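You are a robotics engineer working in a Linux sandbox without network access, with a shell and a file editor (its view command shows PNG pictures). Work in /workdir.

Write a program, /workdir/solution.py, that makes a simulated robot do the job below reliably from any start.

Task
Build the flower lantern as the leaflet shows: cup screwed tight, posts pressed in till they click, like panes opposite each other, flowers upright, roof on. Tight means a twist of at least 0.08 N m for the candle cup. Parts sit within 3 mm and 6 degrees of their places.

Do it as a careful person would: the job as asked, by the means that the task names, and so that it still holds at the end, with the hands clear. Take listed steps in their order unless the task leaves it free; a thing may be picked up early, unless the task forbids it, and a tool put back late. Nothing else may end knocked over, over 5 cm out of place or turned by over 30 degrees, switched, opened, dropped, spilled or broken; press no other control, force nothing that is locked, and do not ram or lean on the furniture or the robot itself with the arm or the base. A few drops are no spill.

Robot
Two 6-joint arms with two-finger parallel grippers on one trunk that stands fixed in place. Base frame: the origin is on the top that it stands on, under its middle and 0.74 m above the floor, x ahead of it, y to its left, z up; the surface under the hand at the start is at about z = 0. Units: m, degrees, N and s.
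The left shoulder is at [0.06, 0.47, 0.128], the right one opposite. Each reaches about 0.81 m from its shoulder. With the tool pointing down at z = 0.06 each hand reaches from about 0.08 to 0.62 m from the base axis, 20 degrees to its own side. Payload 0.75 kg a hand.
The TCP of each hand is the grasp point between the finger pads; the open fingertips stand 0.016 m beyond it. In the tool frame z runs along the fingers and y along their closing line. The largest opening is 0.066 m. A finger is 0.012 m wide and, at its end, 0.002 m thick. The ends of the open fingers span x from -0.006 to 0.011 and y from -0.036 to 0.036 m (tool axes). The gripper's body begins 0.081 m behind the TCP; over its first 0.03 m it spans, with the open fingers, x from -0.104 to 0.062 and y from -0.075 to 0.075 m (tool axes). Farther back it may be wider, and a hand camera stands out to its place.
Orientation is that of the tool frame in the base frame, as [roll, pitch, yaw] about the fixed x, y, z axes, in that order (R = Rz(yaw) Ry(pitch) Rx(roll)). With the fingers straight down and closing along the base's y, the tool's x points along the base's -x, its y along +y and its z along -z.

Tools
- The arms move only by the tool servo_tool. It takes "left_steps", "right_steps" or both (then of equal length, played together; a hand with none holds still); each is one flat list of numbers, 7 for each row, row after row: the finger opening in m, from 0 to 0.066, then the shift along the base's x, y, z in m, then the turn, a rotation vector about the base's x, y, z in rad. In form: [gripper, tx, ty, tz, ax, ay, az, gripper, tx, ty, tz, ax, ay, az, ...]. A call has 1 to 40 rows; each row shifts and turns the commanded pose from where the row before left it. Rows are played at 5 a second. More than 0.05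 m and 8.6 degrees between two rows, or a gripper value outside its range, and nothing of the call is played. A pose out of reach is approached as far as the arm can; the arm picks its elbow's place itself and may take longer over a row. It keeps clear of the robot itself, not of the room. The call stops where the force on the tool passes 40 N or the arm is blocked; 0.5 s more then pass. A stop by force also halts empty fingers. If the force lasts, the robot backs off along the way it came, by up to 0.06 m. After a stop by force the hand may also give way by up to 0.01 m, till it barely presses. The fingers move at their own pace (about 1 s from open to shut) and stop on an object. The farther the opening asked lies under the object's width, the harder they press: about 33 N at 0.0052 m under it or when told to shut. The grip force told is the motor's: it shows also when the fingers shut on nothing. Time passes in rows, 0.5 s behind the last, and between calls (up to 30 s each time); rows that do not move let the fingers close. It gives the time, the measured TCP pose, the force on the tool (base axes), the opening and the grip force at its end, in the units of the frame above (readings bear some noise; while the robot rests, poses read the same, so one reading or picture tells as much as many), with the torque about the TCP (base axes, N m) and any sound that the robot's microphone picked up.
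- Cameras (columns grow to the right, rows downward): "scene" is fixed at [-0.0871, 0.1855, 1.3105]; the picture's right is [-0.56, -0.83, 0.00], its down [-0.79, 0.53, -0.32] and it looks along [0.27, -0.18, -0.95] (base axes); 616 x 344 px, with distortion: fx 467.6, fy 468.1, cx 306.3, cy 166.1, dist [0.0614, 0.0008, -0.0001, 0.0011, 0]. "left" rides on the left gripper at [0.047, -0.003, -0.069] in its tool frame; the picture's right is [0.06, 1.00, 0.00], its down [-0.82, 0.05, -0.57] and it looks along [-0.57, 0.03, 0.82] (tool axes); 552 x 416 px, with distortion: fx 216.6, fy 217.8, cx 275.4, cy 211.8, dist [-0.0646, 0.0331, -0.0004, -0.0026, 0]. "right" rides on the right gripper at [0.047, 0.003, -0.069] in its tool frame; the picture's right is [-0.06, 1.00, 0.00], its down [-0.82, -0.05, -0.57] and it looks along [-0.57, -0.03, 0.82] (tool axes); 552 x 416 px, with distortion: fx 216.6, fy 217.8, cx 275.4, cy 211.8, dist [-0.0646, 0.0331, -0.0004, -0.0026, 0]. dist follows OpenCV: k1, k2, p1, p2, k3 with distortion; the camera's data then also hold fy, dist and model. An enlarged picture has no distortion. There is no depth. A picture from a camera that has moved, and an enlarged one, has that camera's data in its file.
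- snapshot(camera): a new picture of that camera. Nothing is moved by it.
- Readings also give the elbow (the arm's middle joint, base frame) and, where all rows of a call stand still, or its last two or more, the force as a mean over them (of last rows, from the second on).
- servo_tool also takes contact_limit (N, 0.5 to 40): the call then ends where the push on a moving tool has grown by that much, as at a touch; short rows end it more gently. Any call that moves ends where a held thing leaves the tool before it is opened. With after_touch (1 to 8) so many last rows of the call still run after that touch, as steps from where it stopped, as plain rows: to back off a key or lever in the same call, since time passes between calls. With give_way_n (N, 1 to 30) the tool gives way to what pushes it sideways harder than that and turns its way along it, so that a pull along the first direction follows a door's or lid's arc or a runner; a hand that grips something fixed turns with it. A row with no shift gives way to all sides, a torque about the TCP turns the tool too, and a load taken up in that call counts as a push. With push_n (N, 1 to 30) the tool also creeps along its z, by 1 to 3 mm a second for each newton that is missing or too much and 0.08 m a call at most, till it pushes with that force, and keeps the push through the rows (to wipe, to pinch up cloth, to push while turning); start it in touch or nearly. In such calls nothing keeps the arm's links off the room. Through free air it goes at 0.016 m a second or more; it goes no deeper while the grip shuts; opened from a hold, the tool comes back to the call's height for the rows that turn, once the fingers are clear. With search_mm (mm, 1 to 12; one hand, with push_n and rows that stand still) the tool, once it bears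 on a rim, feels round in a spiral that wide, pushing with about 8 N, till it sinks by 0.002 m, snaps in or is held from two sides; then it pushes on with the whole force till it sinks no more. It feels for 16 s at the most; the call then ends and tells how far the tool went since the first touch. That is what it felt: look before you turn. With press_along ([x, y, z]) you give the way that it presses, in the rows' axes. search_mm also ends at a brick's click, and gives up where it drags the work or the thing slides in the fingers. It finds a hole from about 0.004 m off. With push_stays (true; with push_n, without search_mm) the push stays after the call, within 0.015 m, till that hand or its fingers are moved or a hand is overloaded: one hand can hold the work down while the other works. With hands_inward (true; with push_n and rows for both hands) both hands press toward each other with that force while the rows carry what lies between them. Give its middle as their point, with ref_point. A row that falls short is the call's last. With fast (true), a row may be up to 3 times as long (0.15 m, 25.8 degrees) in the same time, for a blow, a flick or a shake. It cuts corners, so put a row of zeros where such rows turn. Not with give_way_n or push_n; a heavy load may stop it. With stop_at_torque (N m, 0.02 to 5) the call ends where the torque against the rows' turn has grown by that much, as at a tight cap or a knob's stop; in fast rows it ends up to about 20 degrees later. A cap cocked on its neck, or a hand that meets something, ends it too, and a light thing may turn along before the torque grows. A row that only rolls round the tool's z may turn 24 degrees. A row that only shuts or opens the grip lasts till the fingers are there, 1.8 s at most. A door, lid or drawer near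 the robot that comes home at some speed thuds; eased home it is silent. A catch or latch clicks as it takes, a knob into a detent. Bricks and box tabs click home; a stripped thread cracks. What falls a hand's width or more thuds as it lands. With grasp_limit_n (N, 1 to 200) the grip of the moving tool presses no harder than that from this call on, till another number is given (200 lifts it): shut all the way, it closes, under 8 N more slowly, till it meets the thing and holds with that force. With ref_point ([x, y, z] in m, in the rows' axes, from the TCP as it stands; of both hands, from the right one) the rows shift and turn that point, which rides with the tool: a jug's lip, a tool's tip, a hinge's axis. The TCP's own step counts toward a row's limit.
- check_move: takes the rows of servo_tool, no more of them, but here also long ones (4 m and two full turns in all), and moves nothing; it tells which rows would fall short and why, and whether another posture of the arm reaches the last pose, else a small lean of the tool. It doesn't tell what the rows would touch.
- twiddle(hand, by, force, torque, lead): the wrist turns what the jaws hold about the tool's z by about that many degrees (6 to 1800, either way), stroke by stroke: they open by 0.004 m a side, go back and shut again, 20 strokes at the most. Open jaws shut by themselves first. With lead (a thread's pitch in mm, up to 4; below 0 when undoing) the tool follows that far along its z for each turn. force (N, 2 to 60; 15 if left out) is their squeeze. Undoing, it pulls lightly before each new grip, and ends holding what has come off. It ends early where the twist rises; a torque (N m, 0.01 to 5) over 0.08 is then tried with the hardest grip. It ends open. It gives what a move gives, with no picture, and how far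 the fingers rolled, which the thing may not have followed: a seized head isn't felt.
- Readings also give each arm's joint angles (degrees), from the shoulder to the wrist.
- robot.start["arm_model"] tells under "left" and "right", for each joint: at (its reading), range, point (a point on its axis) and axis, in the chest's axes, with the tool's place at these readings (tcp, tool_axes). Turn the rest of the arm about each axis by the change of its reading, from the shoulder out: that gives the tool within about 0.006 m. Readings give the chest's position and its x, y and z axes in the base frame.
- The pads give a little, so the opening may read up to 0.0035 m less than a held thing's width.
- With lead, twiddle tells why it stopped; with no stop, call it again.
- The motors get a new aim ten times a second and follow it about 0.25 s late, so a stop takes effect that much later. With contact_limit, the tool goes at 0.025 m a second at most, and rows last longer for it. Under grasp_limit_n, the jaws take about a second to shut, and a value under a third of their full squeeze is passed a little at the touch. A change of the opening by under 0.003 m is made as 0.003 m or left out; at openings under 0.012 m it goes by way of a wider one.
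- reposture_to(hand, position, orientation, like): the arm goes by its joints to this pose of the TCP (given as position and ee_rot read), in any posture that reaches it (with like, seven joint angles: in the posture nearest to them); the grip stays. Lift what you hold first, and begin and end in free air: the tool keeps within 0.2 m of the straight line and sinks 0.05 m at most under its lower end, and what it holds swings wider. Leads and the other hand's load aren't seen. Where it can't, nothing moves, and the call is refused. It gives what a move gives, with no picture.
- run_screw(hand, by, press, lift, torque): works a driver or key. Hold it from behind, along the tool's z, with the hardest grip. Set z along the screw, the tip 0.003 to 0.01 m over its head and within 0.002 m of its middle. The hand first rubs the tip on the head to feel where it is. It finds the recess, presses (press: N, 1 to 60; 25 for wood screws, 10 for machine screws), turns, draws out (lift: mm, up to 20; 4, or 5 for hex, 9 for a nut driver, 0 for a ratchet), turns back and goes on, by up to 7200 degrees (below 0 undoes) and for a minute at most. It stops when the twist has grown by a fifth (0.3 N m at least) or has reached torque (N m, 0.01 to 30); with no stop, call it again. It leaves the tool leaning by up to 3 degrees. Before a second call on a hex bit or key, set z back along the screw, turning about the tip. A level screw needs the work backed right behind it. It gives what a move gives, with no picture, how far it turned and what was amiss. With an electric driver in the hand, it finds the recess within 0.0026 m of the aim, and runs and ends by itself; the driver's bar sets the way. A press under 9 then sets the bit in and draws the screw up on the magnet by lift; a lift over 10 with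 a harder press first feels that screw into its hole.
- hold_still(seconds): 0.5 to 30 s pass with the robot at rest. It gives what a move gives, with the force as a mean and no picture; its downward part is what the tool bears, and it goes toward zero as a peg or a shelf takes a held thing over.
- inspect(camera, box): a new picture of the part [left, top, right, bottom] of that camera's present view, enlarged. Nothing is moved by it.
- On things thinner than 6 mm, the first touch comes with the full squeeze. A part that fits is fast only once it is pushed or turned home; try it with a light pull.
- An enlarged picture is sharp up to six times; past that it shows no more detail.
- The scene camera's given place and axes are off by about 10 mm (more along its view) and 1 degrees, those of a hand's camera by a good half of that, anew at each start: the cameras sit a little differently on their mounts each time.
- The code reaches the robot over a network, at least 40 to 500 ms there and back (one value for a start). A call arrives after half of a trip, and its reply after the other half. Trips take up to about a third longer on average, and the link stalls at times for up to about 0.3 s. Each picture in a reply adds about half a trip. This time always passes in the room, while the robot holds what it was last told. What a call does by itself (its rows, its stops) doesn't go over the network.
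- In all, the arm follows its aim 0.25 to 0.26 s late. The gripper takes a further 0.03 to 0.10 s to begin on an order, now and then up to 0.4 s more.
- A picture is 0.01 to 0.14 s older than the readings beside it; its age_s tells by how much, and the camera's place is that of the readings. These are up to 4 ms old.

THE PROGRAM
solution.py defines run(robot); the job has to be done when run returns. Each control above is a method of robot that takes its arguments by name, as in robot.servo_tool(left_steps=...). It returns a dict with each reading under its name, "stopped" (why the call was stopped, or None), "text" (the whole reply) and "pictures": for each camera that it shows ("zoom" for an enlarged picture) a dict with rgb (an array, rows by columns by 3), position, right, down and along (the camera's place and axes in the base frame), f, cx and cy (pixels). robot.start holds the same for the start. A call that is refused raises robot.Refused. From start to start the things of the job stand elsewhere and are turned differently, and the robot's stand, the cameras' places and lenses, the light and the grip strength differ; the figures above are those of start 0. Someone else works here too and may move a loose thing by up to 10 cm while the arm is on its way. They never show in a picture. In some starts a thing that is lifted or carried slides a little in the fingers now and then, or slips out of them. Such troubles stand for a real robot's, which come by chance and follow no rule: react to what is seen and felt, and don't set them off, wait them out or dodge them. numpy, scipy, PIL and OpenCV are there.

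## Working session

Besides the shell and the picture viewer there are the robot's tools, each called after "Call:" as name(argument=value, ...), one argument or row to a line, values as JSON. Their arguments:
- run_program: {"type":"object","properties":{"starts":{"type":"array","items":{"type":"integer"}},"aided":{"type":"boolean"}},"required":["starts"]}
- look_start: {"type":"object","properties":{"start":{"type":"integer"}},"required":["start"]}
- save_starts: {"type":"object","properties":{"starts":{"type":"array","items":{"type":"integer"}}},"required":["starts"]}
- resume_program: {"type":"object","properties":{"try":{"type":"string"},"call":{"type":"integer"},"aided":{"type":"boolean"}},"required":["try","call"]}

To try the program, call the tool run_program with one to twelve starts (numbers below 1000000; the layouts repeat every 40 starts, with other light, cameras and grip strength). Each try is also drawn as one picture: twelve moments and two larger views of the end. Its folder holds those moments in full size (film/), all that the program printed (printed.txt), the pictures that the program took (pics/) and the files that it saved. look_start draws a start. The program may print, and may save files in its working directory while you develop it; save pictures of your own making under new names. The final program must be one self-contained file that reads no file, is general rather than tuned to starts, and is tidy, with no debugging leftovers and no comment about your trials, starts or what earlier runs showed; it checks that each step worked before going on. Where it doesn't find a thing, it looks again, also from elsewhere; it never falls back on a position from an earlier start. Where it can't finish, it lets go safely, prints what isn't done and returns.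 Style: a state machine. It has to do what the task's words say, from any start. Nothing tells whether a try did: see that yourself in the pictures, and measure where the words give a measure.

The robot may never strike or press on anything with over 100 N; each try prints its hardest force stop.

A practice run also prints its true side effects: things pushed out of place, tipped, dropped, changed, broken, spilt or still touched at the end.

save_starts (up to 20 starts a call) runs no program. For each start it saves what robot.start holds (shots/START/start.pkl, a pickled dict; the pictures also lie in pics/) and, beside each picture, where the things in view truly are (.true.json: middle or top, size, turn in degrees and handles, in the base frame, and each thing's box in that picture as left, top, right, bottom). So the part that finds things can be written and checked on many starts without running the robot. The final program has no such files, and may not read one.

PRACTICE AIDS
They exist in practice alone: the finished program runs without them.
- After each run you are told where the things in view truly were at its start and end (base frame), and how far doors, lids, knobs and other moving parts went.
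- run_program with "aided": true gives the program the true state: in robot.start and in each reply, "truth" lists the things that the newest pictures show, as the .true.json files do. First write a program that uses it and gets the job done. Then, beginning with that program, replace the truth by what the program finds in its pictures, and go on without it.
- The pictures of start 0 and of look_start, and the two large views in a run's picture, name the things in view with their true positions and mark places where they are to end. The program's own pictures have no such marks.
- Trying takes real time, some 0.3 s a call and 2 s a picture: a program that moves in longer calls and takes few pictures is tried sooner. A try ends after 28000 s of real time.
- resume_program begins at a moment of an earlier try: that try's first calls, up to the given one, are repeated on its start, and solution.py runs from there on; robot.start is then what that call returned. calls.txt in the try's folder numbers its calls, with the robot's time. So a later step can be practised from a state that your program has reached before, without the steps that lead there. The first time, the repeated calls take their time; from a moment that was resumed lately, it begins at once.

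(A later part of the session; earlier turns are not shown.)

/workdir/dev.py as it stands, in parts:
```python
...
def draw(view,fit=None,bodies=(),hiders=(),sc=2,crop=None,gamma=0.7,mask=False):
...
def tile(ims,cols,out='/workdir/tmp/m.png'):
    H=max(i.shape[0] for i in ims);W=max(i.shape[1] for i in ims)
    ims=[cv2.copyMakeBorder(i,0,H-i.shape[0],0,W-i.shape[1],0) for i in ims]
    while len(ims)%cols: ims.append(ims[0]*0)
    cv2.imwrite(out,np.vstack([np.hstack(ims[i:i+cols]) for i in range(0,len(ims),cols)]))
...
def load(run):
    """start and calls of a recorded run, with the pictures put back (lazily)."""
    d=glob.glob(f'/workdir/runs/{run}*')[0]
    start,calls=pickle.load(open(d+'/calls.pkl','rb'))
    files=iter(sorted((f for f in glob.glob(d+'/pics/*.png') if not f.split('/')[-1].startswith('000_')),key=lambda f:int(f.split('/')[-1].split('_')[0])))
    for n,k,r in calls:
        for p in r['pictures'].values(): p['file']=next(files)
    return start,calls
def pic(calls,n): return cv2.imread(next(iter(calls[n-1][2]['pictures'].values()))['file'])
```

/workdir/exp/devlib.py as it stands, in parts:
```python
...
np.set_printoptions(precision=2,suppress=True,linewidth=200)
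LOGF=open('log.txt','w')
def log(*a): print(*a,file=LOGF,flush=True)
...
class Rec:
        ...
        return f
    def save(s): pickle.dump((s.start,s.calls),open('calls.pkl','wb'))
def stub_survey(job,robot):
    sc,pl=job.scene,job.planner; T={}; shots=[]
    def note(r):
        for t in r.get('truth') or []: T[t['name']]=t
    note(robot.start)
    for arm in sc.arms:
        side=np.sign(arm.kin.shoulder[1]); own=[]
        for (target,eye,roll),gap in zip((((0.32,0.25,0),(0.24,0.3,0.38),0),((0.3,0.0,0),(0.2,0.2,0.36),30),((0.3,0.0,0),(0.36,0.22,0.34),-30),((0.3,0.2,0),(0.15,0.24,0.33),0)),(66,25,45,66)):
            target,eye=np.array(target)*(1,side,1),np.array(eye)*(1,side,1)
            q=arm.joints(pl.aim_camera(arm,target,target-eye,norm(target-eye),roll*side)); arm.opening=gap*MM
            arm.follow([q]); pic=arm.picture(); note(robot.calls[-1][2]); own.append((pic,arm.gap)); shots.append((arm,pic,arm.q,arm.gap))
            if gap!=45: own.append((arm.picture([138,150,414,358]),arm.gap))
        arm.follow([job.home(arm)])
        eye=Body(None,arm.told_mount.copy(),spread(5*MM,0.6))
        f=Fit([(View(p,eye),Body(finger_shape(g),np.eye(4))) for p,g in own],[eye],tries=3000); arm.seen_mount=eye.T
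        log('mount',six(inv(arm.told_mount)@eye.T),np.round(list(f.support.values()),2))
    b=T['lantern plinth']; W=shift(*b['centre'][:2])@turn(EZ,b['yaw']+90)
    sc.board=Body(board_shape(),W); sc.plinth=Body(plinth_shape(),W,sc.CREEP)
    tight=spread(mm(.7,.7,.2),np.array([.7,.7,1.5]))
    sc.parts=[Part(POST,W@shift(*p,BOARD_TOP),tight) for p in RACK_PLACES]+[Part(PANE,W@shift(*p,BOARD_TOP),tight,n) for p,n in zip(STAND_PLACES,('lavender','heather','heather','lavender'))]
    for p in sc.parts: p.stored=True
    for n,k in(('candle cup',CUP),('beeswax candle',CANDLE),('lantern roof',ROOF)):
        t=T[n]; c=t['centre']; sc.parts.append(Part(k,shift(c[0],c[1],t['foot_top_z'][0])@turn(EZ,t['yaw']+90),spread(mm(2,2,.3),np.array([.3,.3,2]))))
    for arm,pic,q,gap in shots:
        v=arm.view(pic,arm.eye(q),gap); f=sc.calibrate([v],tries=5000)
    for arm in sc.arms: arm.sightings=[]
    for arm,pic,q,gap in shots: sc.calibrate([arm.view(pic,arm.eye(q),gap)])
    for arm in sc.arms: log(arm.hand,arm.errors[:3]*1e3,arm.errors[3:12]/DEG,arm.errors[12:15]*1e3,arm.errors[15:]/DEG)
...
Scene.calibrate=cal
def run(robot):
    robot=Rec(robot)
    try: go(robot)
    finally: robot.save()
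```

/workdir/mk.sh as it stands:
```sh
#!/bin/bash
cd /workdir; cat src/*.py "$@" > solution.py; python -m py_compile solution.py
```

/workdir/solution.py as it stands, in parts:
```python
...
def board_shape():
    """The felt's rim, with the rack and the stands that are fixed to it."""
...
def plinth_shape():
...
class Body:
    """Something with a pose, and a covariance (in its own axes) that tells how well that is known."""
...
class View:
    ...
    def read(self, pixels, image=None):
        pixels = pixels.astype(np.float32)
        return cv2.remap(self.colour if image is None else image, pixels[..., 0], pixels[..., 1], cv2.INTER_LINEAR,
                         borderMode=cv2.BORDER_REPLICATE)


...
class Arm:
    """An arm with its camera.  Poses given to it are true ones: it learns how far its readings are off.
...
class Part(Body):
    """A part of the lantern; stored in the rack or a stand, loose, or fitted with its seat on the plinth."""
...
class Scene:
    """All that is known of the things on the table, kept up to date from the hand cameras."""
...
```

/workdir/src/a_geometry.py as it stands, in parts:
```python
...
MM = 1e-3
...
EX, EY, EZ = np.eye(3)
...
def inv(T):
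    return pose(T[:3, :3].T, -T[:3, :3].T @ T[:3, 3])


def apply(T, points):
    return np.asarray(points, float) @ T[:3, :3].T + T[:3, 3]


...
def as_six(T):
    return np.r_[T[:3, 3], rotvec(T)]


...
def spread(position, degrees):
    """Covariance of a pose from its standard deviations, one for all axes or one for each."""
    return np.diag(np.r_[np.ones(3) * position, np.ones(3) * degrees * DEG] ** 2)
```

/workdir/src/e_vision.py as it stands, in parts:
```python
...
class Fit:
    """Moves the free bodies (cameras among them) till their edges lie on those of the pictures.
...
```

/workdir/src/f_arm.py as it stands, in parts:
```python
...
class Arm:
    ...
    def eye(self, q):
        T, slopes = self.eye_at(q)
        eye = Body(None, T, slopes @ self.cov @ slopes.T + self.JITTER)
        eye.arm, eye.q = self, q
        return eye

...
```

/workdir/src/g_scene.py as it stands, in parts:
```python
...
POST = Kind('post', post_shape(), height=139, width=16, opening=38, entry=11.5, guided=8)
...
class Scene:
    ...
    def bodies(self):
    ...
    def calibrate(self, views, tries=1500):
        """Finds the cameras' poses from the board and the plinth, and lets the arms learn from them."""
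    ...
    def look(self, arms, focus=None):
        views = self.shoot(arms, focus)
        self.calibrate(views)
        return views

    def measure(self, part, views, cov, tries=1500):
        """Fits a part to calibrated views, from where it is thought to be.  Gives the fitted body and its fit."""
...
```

```bash
cd /workdir && sed -n '/^== heather right/,$p' runs/016_start3/log.txt | cut -c1-260 | sed 's/, /,/g' | head -40; python - <<'E'
import pickle
s,c=pickle.load(open('/workdir/runs/016_start3/calls.pkl','rb'))
print([(i+1,n[:4],k.get('camera','')[:1]) for i,(n,k,r) in enumerate(c) if n in('snapshot','inspect') and (400<i<410 or 730<i<760)])
E
ls -la --time-style=full-iso runs/016_start3 | head -12
```

```text
== heather right True cost 0.5 tilt 20 short 0.0 # 724
   calib r 0.4/0.1 623/630 pl 0.94 [0.4,1.9,-1.2]
   measure heather # 728 [-0.3,0.1,-0.1,0.0,0.1,-0.0] sup 1.00 n 212 sd 0.60
picked # 734 t 995.8 off  F [1.9,0.3,-6.3] T [0.15,-0.32,0.1] gap 2.1 32.0
   hover # 739 3.8,-2.1,135.7|3 -1.4,0.5,135.4|-6 -0.5,0.6,138.5|-4 (3)
   calib r 0.6/0.1 396/437 l 0.0/0.0 194/215 pl 0.72 [0.3,1.6,-1.4]
   measure heather # 743 [-1.5,-3.0,-8.0,-0.9,0.3,-0.1] sup 0.83 n 480 sd 0.08
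   hover # 744 0.2,-0.6,142.5|-3 (1)
   calib r 0.4/0.1 401/444 l 0.0/0.0 208/218 pl 0.69 [0.2,1.5,-1.4]
   measure heather # 748 [0.1,-0.1,0.4,-0.0,-0.0,-0.1] sup 0.84 n 487 sd 0.08
   hover # 751 0.6,-2.9,133.2|6 -0.7,-2.1,130.4|2 0.1,-0.5,130.3|5 (3)
   sink # 759 -1.3,1.5,127.1|6 0.1,0.7,125.1|4 -0.3,-0.7,121.6|6 0.3,-0.2,119.2|6 -0.2,-0.2,117.7|6 -0.3,-0.1,114.3|6 -0.0,-0.3,114.3|7 -0.1,-0.1,114.3|9 (8)
   calib r 0.5/0.1 382/438 l 0.1/0.0 193/202 pl 0.56 [-0.1,1.8,-1.3]
   measure heather # 765 [-0.2,-0.1,-0.4,0.0,0.1,0.1] sup 0.83 n 498 sd 0.07
   hover # 769 -1.0,-0.8,134.0|-6 -0.6,-0.8,133.9|0 -0.2,-0.5,133.9|-3 (4)
   sink # 780 2.0,1.1,133.9|4 1.3,1.2,126.1|3 0.8,1.3,119.6|6 0.4,0.0,114.0|6 0.0,-0.5,114.0|7 0.0,-0.4,114.0|2 -0.8,-0.4,113.9|-2 -0.9,-0.5,113.9|-2 -0.6,-0.6,113.9|1 0.2,-0.3,113.7|4 0.3,-0.5,113.7|11 (11)
   calib r 0.7/0.1 401/488 l 0.1/0.0 180/196 pl 0.42 [-0.1,1.8,-1.3]
   measure heather # 786 [-0.1,0.2,0.0,0.0,0.0,-0.1] sup 0.84 n 497 sd 0.07
   hover # 791 -0.5,-0.9,133.8|-4 -0.5,-1.2,133.9|-5 0.2,-0.6,134.1|-7 (5)
   sink # 801 1.3,-0.7,133.7|4 0.8,-0.8,131.5|2 -1.1,-0.1,124.2|6 0.3,1.1,115.6|4 0.6,0.4,113.9|7 1.0,0.3,114.0|8 -0.9,0.2,113.9|-4 -0.8,0.1,113.8|-1 -0.3,0.2,114.0|2 0.5,-0.2,113.8|8 (10)
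   calib r 0.4/0.1 385/441 l 0.1/0.0 187/195 pl 0.58 [-0.0,1.6,-1.6]
   measure heather # 807 [0.2,-0.2,0.2,0.0,-0.1,0.0] sup 0.85 n 500 sd 0.07
   hover # 819 -1.1,-0.4,138.1|-6 0.7,-1.3,138.5|3 1.5,-0.9,134.8|2 (12)
   sink # 829 -0.3,-0.3,131.4|1 -1.3,0.3,127.6|5 0.8,0.6,118.2|5 0.8,0.4,115.2|5 0.3,0.5,114.1|6 0.6,0.2,114.1|8 0.6,0.2,114.2|5 0.5,0.2,114.2|6 0.2,0.3,114.2|6 0.9,0.0,114.0|13 (10)
   calib r 0.5/0.1 400/476 l 0.2/0.0 176/190 pl 0.44 [-0.0,1.6,-1.6]
   measure heather # 835 [-0.3,0.4,0.1,0.2,0.1,-0.1] sup 0.86 n 502 sd 0.07
   hover # 838 0.1,-1.3,133.7|5 -3.0,-3.4,134.0|-7 -0.2,-0.3,133.9|2 (3)
   sink # 844 1.0,-0.7,129.6|4 1.8,2.2,118.9|5 0.8,1.8,116.3|5 -0.0,-0.6,114.3|7 -0.5,-1.3,114.3|4 -1.0,-2.0,114.4|9 (6)
   calib r 0.4/0.0 393/440 l 0.1/0.0 196/204 pl 0.63 [-0.4,1.5,-1.1]
   measure heather # 850 [-0.0,0.1,-0.0,0.0,0.1,0.2] sup 0.84 n 500 sd 0.07
   hover # 862 -0.7,2.1,134.6|-7 -0.4,0.8,136.3|-7 -0.2,-0.8,137.3|-3 (12)
   sink # 873 0.2,-1.1,136.9|0 0.2,-1.2,132.9|3 -0.7,-0.9,128.6|3 0.2,-0.1,123.1|4 0.9,0.1,114.6|4 0.9,0.3,114.1|8 0.7,0.3,114.0|6 0.8,0.2,114.0|5 -0.1,0.4,114.3|-2 -0.4,0.3,114.3|1 -0.2,0.1,114.3|8 (11)
   calib r 0.3/0.1 407/451 l 0.1/0.0 180/194 pl 0.64 [-0.4,-2.8,-1.4]
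   measure heather # 879 [0.5,-0.5,-0.2,0.1,-0.2,0.0] sup 0.84 n 502 sd 0.07
[(404, 'snap', 'r'), (405, 'insp', 'r'), (406, 'snap', 'l'), (407, 'insp', 'l'), (740, 'snap', 'r'), (741, 'insp', 'r'), (742, 'snap', 'l'), (743, 'insp', 'l'), (745, 'snap', 'r'), (746, 'insp', 'r'), (747, 'snap', 'l'), (748, 'insp', 'l')]
total 6848
drwxr-xr-x  4 agent agent    4096 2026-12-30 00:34:28.849272398 +0000 .
drwxr-xr-x 19 agent agent    4096 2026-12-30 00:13:46.657226997 +0000 ..
-rw-r--r--  1 agent agent 5454085 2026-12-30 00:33:55.989271197 +0000 calls.pkl
-rw-r--r--  1 agent agent   19720 1970-01-01 00:00:00.000000000 +0000 calls.txt
drwxr-xr-x  2 agent agent    4096 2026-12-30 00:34:28.777272395 +0000 film
-rw-r--r--  1 agent agent 1397684 1970-01-01 00:00:00.000000000 +0000 film.png
-rw-r--r--  1 agent agent   19244 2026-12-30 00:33:55.965271196 +0000 log.txt
drwxr-xr-x  2 agent agent   16384 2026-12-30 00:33:55.792329350 +0000 pics
-rw-r--r--  1 agent agent     577 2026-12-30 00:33:55.993271197 +0000 printed.txt
-rw-r--r--  1 agent agent   76536 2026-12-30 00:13:46.662170800 +0000 solution.py
```

```bash
cd /workdir && cat >> dev.py <<'E'
class Halt(BaseException): pass
class Replay:
    """gives back the recorded replies from call number first+1 on"""
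    class Refused(Exception): pass
    def __init__(s,run,first=0,last=10**9):
        s.start,s.rec=load(run); s.n=first; s.last=last
    def __getattr__(s,name):
        def f(**k):
            if s.n>=min(s.last,len(s.rec)): raise Halt()
            n,k0,r=s.rec[s.n]; s.n+=1
            assert n==name,(s.n,n,name)
            r=dict(r); r['pictures']={a:dict(p,rgb=cv2.imread(p['file'])[:,:,::-1].copy()) for a,p in r['pictures'].items()}
            return r
        return f
def restore(run,n):
    """the scene as it was before the look that begins with call n"""
    d=glob.glob(f'/workdir/runs/{run}*')[0]; S=pickle.load(open(d+'/states.pkl','rb'))[n-1]
    robot=Replay(run); Arm.take_command=lambda s:None; sc=Scene(robot); robot.n=n-1
    sc.board=Body(board_shape(),S['board']); sc.plinth=Body(plinth_shape(),*S['plinth'])
    for k,name,T,cov,seat,stored in S['parts']:
        p=Part(globals()[k.upper()],T,cov,name); p.seat,p.stored=seat,stored; sc.parts.append(p)
    for a,v in zip(sc.arms,S['arms']):
        a.__dict__.update(v); a.held=None if v['held'] is None else sc.parts[v['held']]
    return sc,S['args']
E
cat > /tmp/patch.txt <<'E'
STATES={}
_shoot=Scene.shoot
def shoot(s,arms,focus=None):
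    import copy
    if s.board is not None:
        STATES[len(s.arms[0].robot.calls)]=copy.deepcopy(dict(board=s.board.T,plinth=(s.plinth.T,s.plinth.cov),parts=[(p.kind.name,p.name,p.T,p.cov,p.seat,p.stored) for p in s.parts],
          arms=[dict({k:v for k,v in a.__dict__.items() if k not in('robot','kin','held','sightings')},held=None if a.held is None else s.parts.index(a.held)) for a in s.arms],args=([s.arms.index(a) for a in arms],focus)))
        for v,a in zip(STATES[len(s.arms[0].robot.calls)]['arms'],s.arms): v['sightings']=list(a.sightings)
    return _shoot(s,arms,focus)
Scene.shoot=shoot
E
python - <<'E'
s=open('/workdir/exp/devlib.py').read()
s=s.replace("def run(robot):",open('/tmp/patch.txt').read()+"def run(robot):").replace("    def save(s): pickle.dump((s.start,s.calls),open('calls.pkl','wb'))","    def save(s): pickle.dump((s.start,s.calls),open('calls.pkl','wb')); pickle.dump(STATES,open('states.pkl','wb')); log('cpu',round(time.process_time()),'wall',round(time.time()-T0))")
s=s.replace("LOGF=open","T0=time.time()\nLOGF=open")
open('/workdir/exp/devlib.py','w').write(s)
E
./mk.sh exp/devlib.py exp/e16.py; cat > tmp/rep.py <<'E'
import sys,os,shutil,runpy,cProfile,pstats; sys.path.insert(0,'/workdir')
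import dev
os.makedirs('/tmp/rep',exist_ok=True); os.chdir('/tmp/rep')
g=runpy.run_path('/workdir/solution.py'); p=cProfile.Profile()
try: p.runcall(g['run'],dev.Replay(sys.argv[1]))
except BaseException as e: print(repr(e))
shutil.copy('states.pkl',dev.glob.glob(f'/workdir/runs/{sys.argv[1]}*')[0])
pstats.Stats(p).sort_stats('cumtime').print_stats(28)
E
OMP_NUM_THREADS=1 python tmp/rep.py 016 | cut -c1-130 | grep -v "^$"; tail -2 /tmp/rep/log.txt
```

```text
Trouble('the heather does not go into its place')
         23800115 function calls (23778926 primitive calls) in 35.768 seconds
   Ordered by: cumulative time
   List reduced from 487 to 28 due to restriction <28>
   ncalls  tottime  percall  cumtime  percall filename:lineno(function)
        1    0.000    0.000   35.771   35.771 /workdir/solution.py:1609(run)
        1    0.001    0.001   35.709   35.709 /workdir/solution.py:1614(go)
       40    0.001    0.000   15.215    0.380 /workdir/solution.py:1348(travel)
       40    0.031    0.001   15.052    0.376 /workdir/solution.py:1267(route)
     4101    0.300    0.000   14.564    0.004 /workdir/solution.py:1283(free)
    47078    0.122    0.000   13.548    0.000 /workdir/solution.py:1272(room)
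       10    0.000    0.000   12.055    1.206 /workdir/solution.py:1430(carry_over)
      116    0.010    0.000   11.713    0.101 /workdir/solution.py:631(__init__)
       49    0.002    0.000   11.096    0.226 /workdir/solution.py:1106(look)
       65    0.003    0.000   10.461    0.161 /workdir/solution.py:1594(cal)
       65    0.003    0.000   10.419    0.160 /workdir/solution.py:1087(calibrate)
      348    0.044    0.000    8.793    0.025 /workdir/solution.py:652(_match)
       26    0.001    0.000    7.890    0.303 /workdir/solution.py:1418(sense)
       26    0.000    0.000    7.888    0.303 /workdir/solution.py:1392(sense_grip)
    53185    4.428    0.000    7.656    0.000 /workdir/solution.py:363(clearance)
     4206    0.413    0.000    6.437    0.002 /workdir/solution.py:572(__init__)
       10    0.001    0.000    6.278    0.628 /workdir/solution.py:1370(pick)
    53072    0.431    0.000    5.869    0.000 /workdir/solution.py:863(balls)
       10    0.000    0.000    4.368    0.437 /workdir/solution.py:1454(enter)
    84842    1.312    0.000    3.289    0.000 /workdir/solution.py:162(chain)
    42580    1.922    0.000    2.990    0.000 /workdir/solution.py:316(hides)
       49    0.002    0.000    2.849    0.058 /workdir/solution.py:1588(measure)
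       49    0.001    0.000    2.837    0.058 /workdir/solution.py:1111(measure)
       10    0.001    0.000    2.798    0.280 /workdir/solution.py:1360(watch)
   754469    2.617    0.000    2.617    0.000 {method 'reduce' of 'numpy.ufunc' objects}
       10    0.049    0.005    2.555    0.256 /workdir/solution.py:1311(lookout)
     4206    0.835    0.000    2.217    0.001 /workdir/solution.py:287(samples)
       49    0.002    0.000    2.052    0.042 /workdir/solution.py:1601(shoot)
   measure heather # 879 [0.5, -0.5, -0.2, 0.1, -0.2, 0.0] sup 0.84 n 502 sd 0.07
cpu 36 wall 36
```

```bash
cd /workdir && cat > tmp/v2.py <<'E'
import sys; sys.path.insert(0,'/workdir')
from dev import *
sc,(ai,focus)=restore(sys.argv[1],int(sys.argv[2])); arms=[sc.arms[i] for i in ai]; arm=arms[0]
views=sc.look(arms,focus)
part=arm.held; hiders=[b for b in sc.bodies() if b is not part]
body=Body(part.shape,part.T,spread(2*MM,2.5)); fit=Fit([(v,body) for v in views],[body],hiders,tries=3000)
print(as_six(inv(part.T)@body.T)*[1e3,1e3,1e3,57,57,57],fit.support[body],[ (m.weight@m.found,m.weight.sum()) for m in fit.matches])
posts=[p for p in sc.parts if p.kind is POST]
tile([cv2.flip(draw(v,fit,posts,sc.bodies(),sc=1.5 if i%2 else 1.5),-1) for i,v in enumerate(views)],2)
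E
OMP_NUM_THREADS=1 python tmp/v2.py 016 404
```

```text
[ 1.486 -0.531 -1.894 -0.076 -0.183 -0.07 ] 0.6560652395514782 [(np.float64(45.1), np.float64(79.39999999999999)), (np.float64(77.30000000000001), np.float64(131.7)), (np.float64(62.4), np.float64(85.19999999999999)), (np.float64(137.0), np.float64(194.2))]
```

View /workdir/tmp/m.png

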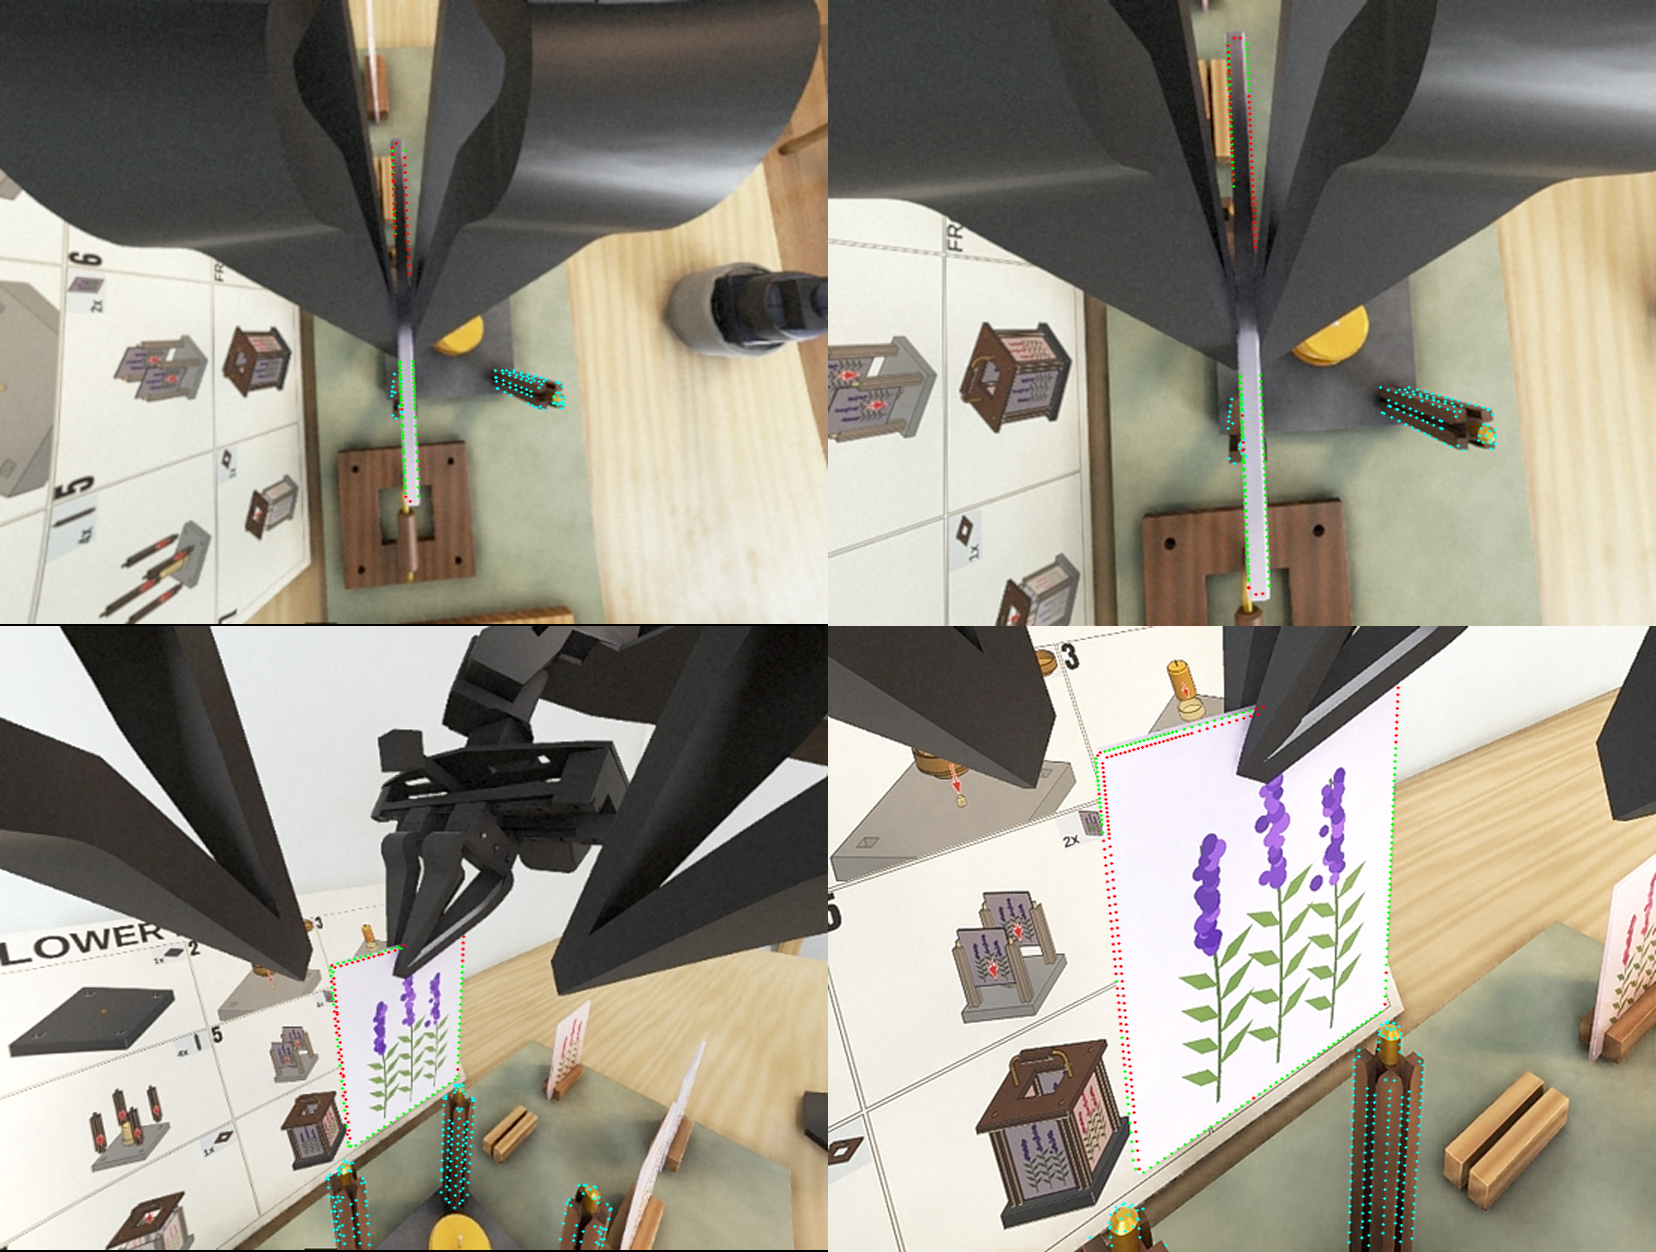

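```bash
cd /workdir && cat > tmp/v3.py <<'E'
import sys; sys.path.insert(0,'/workdir')
from dev import *
S=np.array([1e3,1e3,1e3,57,57,57])
for n in map(int,sys.argv[2:]):
    sc,(ai,focus)=restore(sys.argv[1],n); arms=[sc.arms[i] for i in ai]; arm=arms[0]
    views=sc.shoot(arms,focus); pri=[views[0].eye.T,views[-1].eye.T]; f=sc.calibrate(views)
    print(n,arm.hand,'eyes',[(v.eye.T[:3,3]-p[:3,3])*1e3 for v,p in zip((views[0],views[-1]),pri)],'sd',[np.sqrt(np.diag(v.eye.cov))*S for v in (views[0],views[-1])])
    part=arm.held; hiders=[b for b in sc.bodies() if b is not part]
    for tag,vs in(('own',[v for v in views if v.eye.arm is arm]),('obs',[v for v in views if v.eye.arm is not arm]),('both',views)):
        body=Body(part.shape,part.T,spread(2*MM,2.5)); fit=Fit([(v,body) for v in vs],[body],hiders,tries=3000)
        D=inv(part.T)@body.T
        print('  ',tag,as_six(D)*S,'top',apply(D,EZ*.112)*1e3-(0,0,112),round(fit.support[body],2))
    for p in sc.parts:
        if p.kind is POST:
            b=sc.measure(p,views,spread(.5*MM,.5)); print('   post',(apply(inv(sc.plinth.T)@b.T,EZ*.13)*1e3).round(1),round(b.support,2),int(b.count),end='')
    print()
E
OMP_NUM_THREADS=1 python tmp/v3.py 016 404 584 687 745
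python - <<'E'
import sys; sys.path.insert(0,'/workdir')
from dev import *
s,c=load('016'); im=cv2.flip(pic(c,407),-1); g=lambda im:((im/255.)**0.6*255).astype(np.uint8)
a=cv2.resize(g(im[250:330,335:415]),None,fx=7,fy=7,interpolation=cv2.INTER_CUBIC)
im=cv2.flip(pic(c,405),-1); b=cv2.resize(g(im[235:315,390:470]),None,fx=7,fy=7,interpolation=cv2.INTER_CUBIC)
tile([a,b],2)
E
```

```text
404 right eyes [array([ 0.415,  0.206, -0.098]), array([ 0.238, -0.028,  0.06 ])] sd [array([0.299, 0.352, 0.224, 0.05 , 0.045, 0.038]), array([0.25 , 0.25 , 0.24 , 0.035, 0.031, 0.037])]
   own [ 2.022  3.368  0.517  2.402 -0.401  0.007] top [ 1.234 -1.351  0.415] 0.62
   obs [-0.715  0.675  0.303 -0.06   0.05   1.037] top [-0.619  0.794  0.303] 0.71
   both [ 1.486 -0.531 -1.894 -0.076 -0.183 -0.07 ] top [ 1.126 -0.382 -1.894] 0.66
   post [ 48.1  48.  148.2] 0.79 88   post [-48.7 -47.6 149.1] 0.87 27   post [ 47.6 -47.7 149. ] 0.94 202   post [-47.9  47.9 149. ] 0.92 127
584 right eyes [array([0.028, 0.014, 0.003]), array([0.21 , 0.094, 0.147])] sd [array([0.256, 0.269, 0.225, 0.046, 0.041, 0.037]), array([0.236, 0.231, 0.214, 0.031, 0.027, 0.031])]
   own [ 1.911 -0.937  2.486 -2.583 -0.485 -0.294] top [0.972 4.14  2.367] 0.91
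   obs [ 1.525 -0.375 -2.137 -0.115 -0.219 -0.218] top [ 1.095 -0.149 -2.138] 0.89
   both [ 1.74  -0.427 -2.113 -0.194 -0.473 -0.333] top [ 0.811 -0.044 -2.118] 0.88
   post [ 48.1  47.9 148.8] 0.86 322   post [-48.1 -48.2 148.8] 0.92 226   post [ 48.  -48.1 149.1] 0.8 112   post [-47.9  47.9 148.7] 0.84 90
687 left eyes [array([0.019, 0.048, 0.263]), array([-0.016,  0.013,  0.075])] sd [array([0.238, 0.213, 0.22 , 0.039, 0.034, 0.03 ]), array([0.288, 0.253, 0.253, 0.025, 0.029, 0.044])]
   own [ 1.612  0.251  0.748  0.332 -0.214  0.643] top [ 1.195 -0.403  0.745] 0.75
   obs [ 0.141 -0.458  0.304 -0.157 -0.256 -0.518] top [-0.361 -0.147  0.302] 0.91
   both [ 0.407 -0.516  0.105 -0.191 -0.183 -0.875] top [ 0.051 -0.138  0.103] 0.82
   post [ 47.4  48.2 149.1] 0.63 179   post [-48.2 -48.1 149.2] 0.86 34   post [ 47.6 -47.9 148.7] 0.82 191   post [-48.7  47.8 149.1] 0.9 67
745 right eyes [array([-0.157,  0.128, -0.377]), array([0.015, 0.009, 0.003])] sd [array([0.24 , 0.264, 0.159, 0.042, 0.027, 0.026]), array([0.24 , 0.245, 0.236, 0.029, 0.029, 0.041])]
   own [ 0.068 -1.862  1.914 -0.991 -0.036 -0.14 ] top [0.    0.086 1.897] 0.72
   obs [ 0.331 -0.077  0.626 -0.082  0.112  0.264] top [0.552 0.085 0.626] 0.96
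   both [ 0.096 -0.102  0.428 -0.018 -0.022 -0.067] top [ 0.053 -0.067  0.428] 0.84
   post [ 47.6  48.4 148.6] 0.66 98   post [-48.3 -47.6 149.1] 0.84 70   post [ 48.  -48.1 148.3] 0.78 146   post [-48.5  48.  148.7] 0.39 54
```

View /workdir/tmp/m.png

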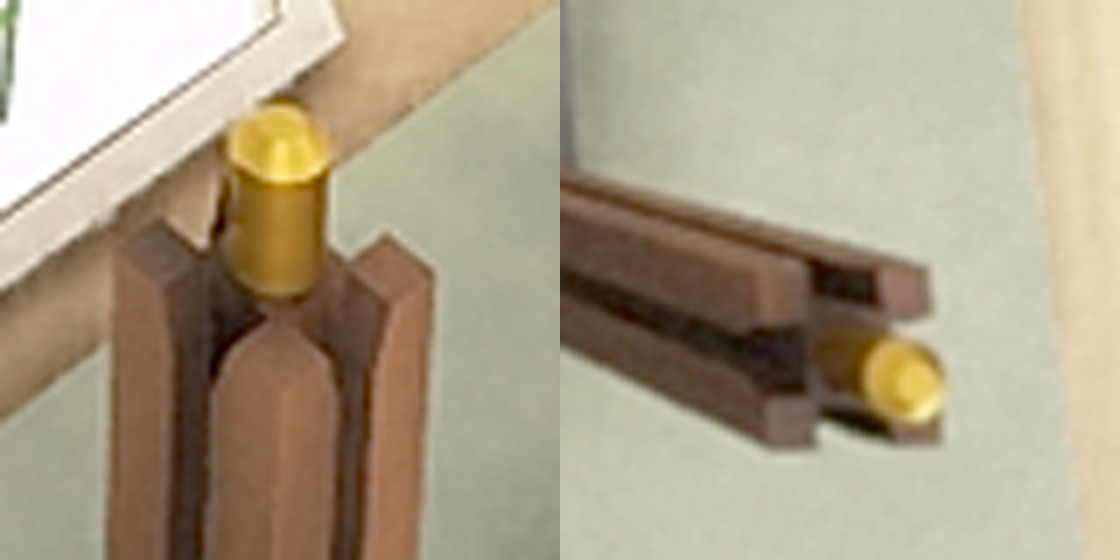

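```bash
cd /workdir && python - <<'E'
import glob,os,pickle
for d in sorted(glob.glob('runs/0*')):
    if not os.path.exists(d+'/calls.txt'): continue
    L=open(d+'/calls.txt').read().strip().split('\n')
    fs=[f for f in glob.glob(d+'/*.pkl')]
    if fs: print(d,len(L),len(glob.glob(d+'/pics/*.png')),L[-1][:40],'t0',round(os.path.getmtime(d+'/solution.py'))%100000,'wall',round(min(map(os.path.getmtime,fs))-os.path.getmtime(d+'/solution.py')))
E
nproc; uptime
```

```text
runs/005_start3 56 22 56 45.1 s snapshot t0 84844 wall 27
runs/006_start12 120 63 120 194.6 s servo_tool t0 85066 wall 107
runs/006_start25 120 63 120 196.4 s servo_tool t0 85066 wall 116
runs/006_start3 120 63 120 177.0 s servo_tool t0 85067 wall 102
runs/007_start3 202 3 202 276.3 s servo_tool t0 85441 wall 136
runs/007_start45 202 3 202 278.6 s servo_tool t0 85441 wall 135
runs/008_start25 174 73 174 241.5 s inspect t0 85957 wall 115
runs/009_start25 133 9 133 188.9 s hold_still t0 86751 wall 79
runs/010_start3 142 63 142 209.6 s inspect t0 87522 wall 169
runs/012_start3 281 51 281 266.2 s inspect t0 88395 wall 211
runs/013_start3 248 131 248 314.7 s inspect t0 88656 wall 316
runs/014_start3 44 3 44 128.5 s servo_tool t0 89089 wall 49
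runs/015_start25 382 3 382 419.2 s servo_tool t0 89226 wall 181
runs/016_start3 879 193 879 1105.4 s inspect t0 89627 wall 1209
2
 00:40:52 up  2:34,  0 users,  load average: 0.08, 0.08, 0.03
```

```bash
cd /workdir && python - <<'E'
import sys; sys.path.insert(0,'/workdir')
from dev import *
s,c=load('016'); n=[i+1 for i,(a,k,r) in enumerate(c[:27]) if a=='snapshot']; print(n)
tile([cv2.resize(pic(c,i),None,fx=.75,fy=.75,interpolation=cv2.INTER_AREA) for i in n],4)
E
```

```text
[4, 7, 10, 12, 16, 19, 22, 24]
```

View /workdir/tmp/m.png

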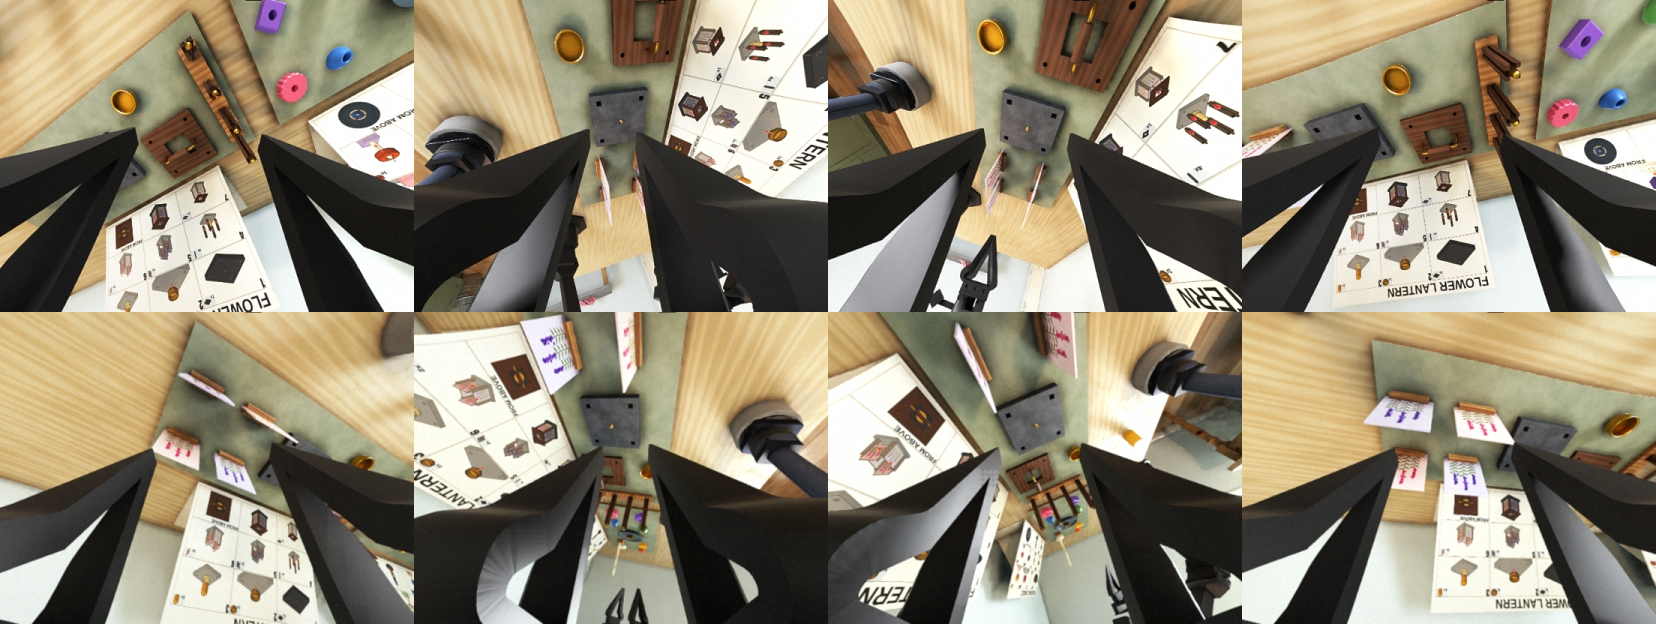

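```bash
cd /workdir && ls && wc -l src/*.py exp/devlib.py exp/e16.py dev.py && cat mk.sh && cat src/a_geometry.py src/b_kinematics.py
```

```text
__pycache__
dev.py
exp
mk.sh
pics
runs
shots
solution.py
src
start0
tmp
  130 src/a_geometry.py
   75 src/b_kinematics.py
  166 src/c_shapes.py
  124 src/d_things.py
  254 src/e_vision.py
  229 src/f_arm.py
  140 src/g_scene.py
  215 src/h_plan.py
  185 src/j_hands.py
   94 exp/devlib.py
   30 exp/e16.py
   67 dev.py
 1709 total
#!/bin/bash
cd /workdir; cat src/*.py "$@" > solution.py; python -m py_compile solution.py
"""Builds the flower lantern with two arms, guided by the hand cameras.

Every part is found by fitting its edges to pictures.  The same fits calibrate the arms as the job
goes on.  A planner picks the hand and the grasp for each part, and a state machine works through the
leaflet's steps and checks each of them.  Lengths are in metres, poses are 4 x 4 matrices.
"""
import functools
import itertools

import cv2
import numpy as np
from scipy.spatial.distance import cdist
from scipy.spatial.transform import Rotation

MM = 1e-3
DEG = np.pi / 180
EX, EY, EZ = np.eye(3)


# ---------------------------------------------------------------- poses

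def unit(v):
    v = np.asarray(v, float)
    return v / (np.linalg.norm(v, axis=-1, keepdims=True) + 1e-12)


def norm(v):
    return float(np.linalg.norm(v))


def pose(rotation=None, position=None):
    T = np.eye(4)
    if rotation is not None:
        T[:3, :3] = rotation
    if position is not None:
        T[:3, 3] = position
    return T


def shift(x=0.0, y=0.0, z=0.0):
    return pose(position=(x, y, z))


def rodrigues(vector):
    return cv2.Rodrigues(np.array(vector, float))[0]


def rotvec(R):
    return Rotation.from_matrix(R[:3, :3]).as_rotvec()


def turn(axis, degrees):
    return pose(rodrigues(unit(axis) * degrees * DEG))


def inv(T):
    return pose(T[:3, :3].T, -T[:3, :3].T @ T[:3, 3])


def apply(T, points):
    return np.asarray(points, float) @ T[:3, :3].T + T[:3, 3]


def carry(T, balls):
    """Balls (centre and radius) moved by T."""
    return np.column_stack([apply(T, balls[:, :3]), balls[:, 3]])


def nudge(six):
    """The pose made of a shift and a rotation vector."""
    return pose(rodrigues(six[3:]), six[:3])


def as_six(T):
    return np.r_[T[:3, 3], rotvec(T)]


def moved(T, offset):
    """T shifted along the base's axes."""
    return pose(T[:3, :3], T[:3, 3] + offset)


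def raised(T, height):
    return moved(T, EZ * height)


def backed(T, distance):
    return T @ shift(z=-distance)


def blend(A, B, share):
    return pose(rodrigues(rotvec(B @ inv(A)) * share) @ A[:3, :3], A[:3, 3] + (B[:3, 3] - A[:3, 3]) * share)


def apart(A, B):
    """Distance and angle (degrees) between two poses."""
    return norm(A[:3, 3] - B[:3, 3]), norm(rotvec(A[:3, :3] @ B[:3, :3].T)) / DEG


def angle(u, v):
    return float(np.arccos(np.clip(unit(u) @ unit(v), -1, 1))) / DEG


def heading(v):
    return float(np.arctan2(v[1], v[0])) / DEG


def align(u, v):
    """The least rotation that takes direction u to direction v."""
    axis = np.cross(u, v)
    if norm(axis) < 1e-9:
        axis = np.cross(u, EX if abs(unit(u)[0]) < 0.9 else EY)
    return turn(axis, angle(u, v))


def frame(z, y):
    """The orientation with this z axis whose y axis is nearest to the given one."""
    z = unit(z)
    x = unit(np.cross(y, z))
    return np.column_stack([x, np.cross(z, x), z])


def skew(v):
    return np.array([[0, -v[2], v[1]], [v[2], 0, -v[0]], [-v[1], v[0], 0.0]])


def spread(position, degrees):
    """Covariance of a pose from its standard deviations, one for all axes or one for each."""
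    return np.diag(np.r_[np.ones(3) * position, np.ones(3) * degrees * DEG] ** 2)


# ---------------------------------------------------------------- arm kinematics

def _about_y(a):
    c, s = np.cos(a), np.sin(a)
    return np.array([[c, 0, s], [0, 1, 0], [-s, 0, c]])


def _about_z(a):
    c, s = np.cos(a), np.sin(a)
    return np.array([[c, -s, 0], [s, c, 0], [0, 0, 1]])


class Kinematics:
    """One arm's six joints (radians), with the link lengths that the robot tells."""

    JOINTS = [0, 1, 3, 4, 5, 6]

    def __init__(self, start, hand):
        model = start['arm_model'][hand]
        points, axes = np.array(model['point']), np.array(model['axis'])
        self.sense = np.sign(axes[0][2])
        self.shoulder = np.round(points[1] + start['chest position'], 3)
        self.upper = norm(points[3] - points[1])
        self.fore = norm(points[5] - points[3])
        self.hand = norm(model['tcp'] - points[5])
        link = points[3] - points[1]
        outward = np.cross(axes[1], EZ)
        self.bend = np.arctan2(link @ outward, link[2]) - model['at'][1] * DEG
        self.limits = np.array(model['range'])[self.JOINTS] * DEG

    def chain(self, q):
        """The tool's pose, and a point and the axis of every joint."""
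        R1 = _about_z(self.sense * q[0])
        elbow = self.shoulder + R1 @ _about_y(q[1] + self.bend)[:, 2] * self.upper
        R3 = R1 @ _about_y(q[1] + q[2])
        wrist = elbow + R3[:, 2] * self.fore
        R4 = R3 @ _about_z(self.sense * q[3])
        R6 = R4 @ _about_y(q[4]) @ _about_z(self.sense * q[5])
        points = np.array([self.shoulder, self.shoulder, elbow, wrist, wrist, wrist])
        axes = np.array([self.sense * EZ, R1[:, 1], R1[:, 1], self.sense * R3[:, 2], R4[:, 1], self.sense * R6[:, 2]])
        return pose(R6, wrist + R6[:, 2] * self.hand), points, axes

    def forward(self, q):
        return self.chain(q)[0]

    def jacobian(self, q):
        """Shift of the TCP and turn of the tool, in base axes, for each joint."""
        T, points, axes = self.chain(q)
        return np.vstack([np.cross(axes, T[:3, 3] - points).T, axes.T])

    def inverse(self, T):
        """Joint angles with the elbow up and the wrist bent down, or None out of reach."""
        w = T[:3, 3] - T[:3, 2] * self.hand - self.shoulder
        reach = norm(w)
        cosine = (reach ** 2 - self.upper ** 2 - self.fore ** 2) / (2 * self.upper * self.fore)
        if abs(cosine) >= 1:
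            return None
        knee = np.arccos(cosine)
        lean = np.arctan2(np.hypot(w[0], w[1]), w[2]) - np.arctan2(self.fore * np.sin(knee),
                                                                   self.upper + self.fore * cosine)
        swing = np.arctan2(w[1], w[0])
        W = (_about_z(swing) @ _about_y(lean + knee)).T @ T[:3, :3]
        return np.array([self.sense * swing, lean - self.bend, knee + self.bend,
                         self.sense * np.arctan2(W[1, 2], W[0, 2]), np.arccos(np.clip(W[2, 2], -1, 1)),
                         self.sense * np.arctan2(W[2, 1], -W[2, 0])])

    def slack(self, q):
        """How far (degrees) a posture is from the joints' ends and from the singular postures."""
        if q is None:
            return -90.0
        ends = np.minimum(q - self.limits[:, 0], self.limits[:, 1] - q).min()
        return min(ends, q[2] - self.bend - 8 * DEG, q[4] - 10 * DEG, 125 * DEG - abs(q[3]),
                   155 * DEG - q[2], 130 * DEG - abs(q[0])) / DEG
```

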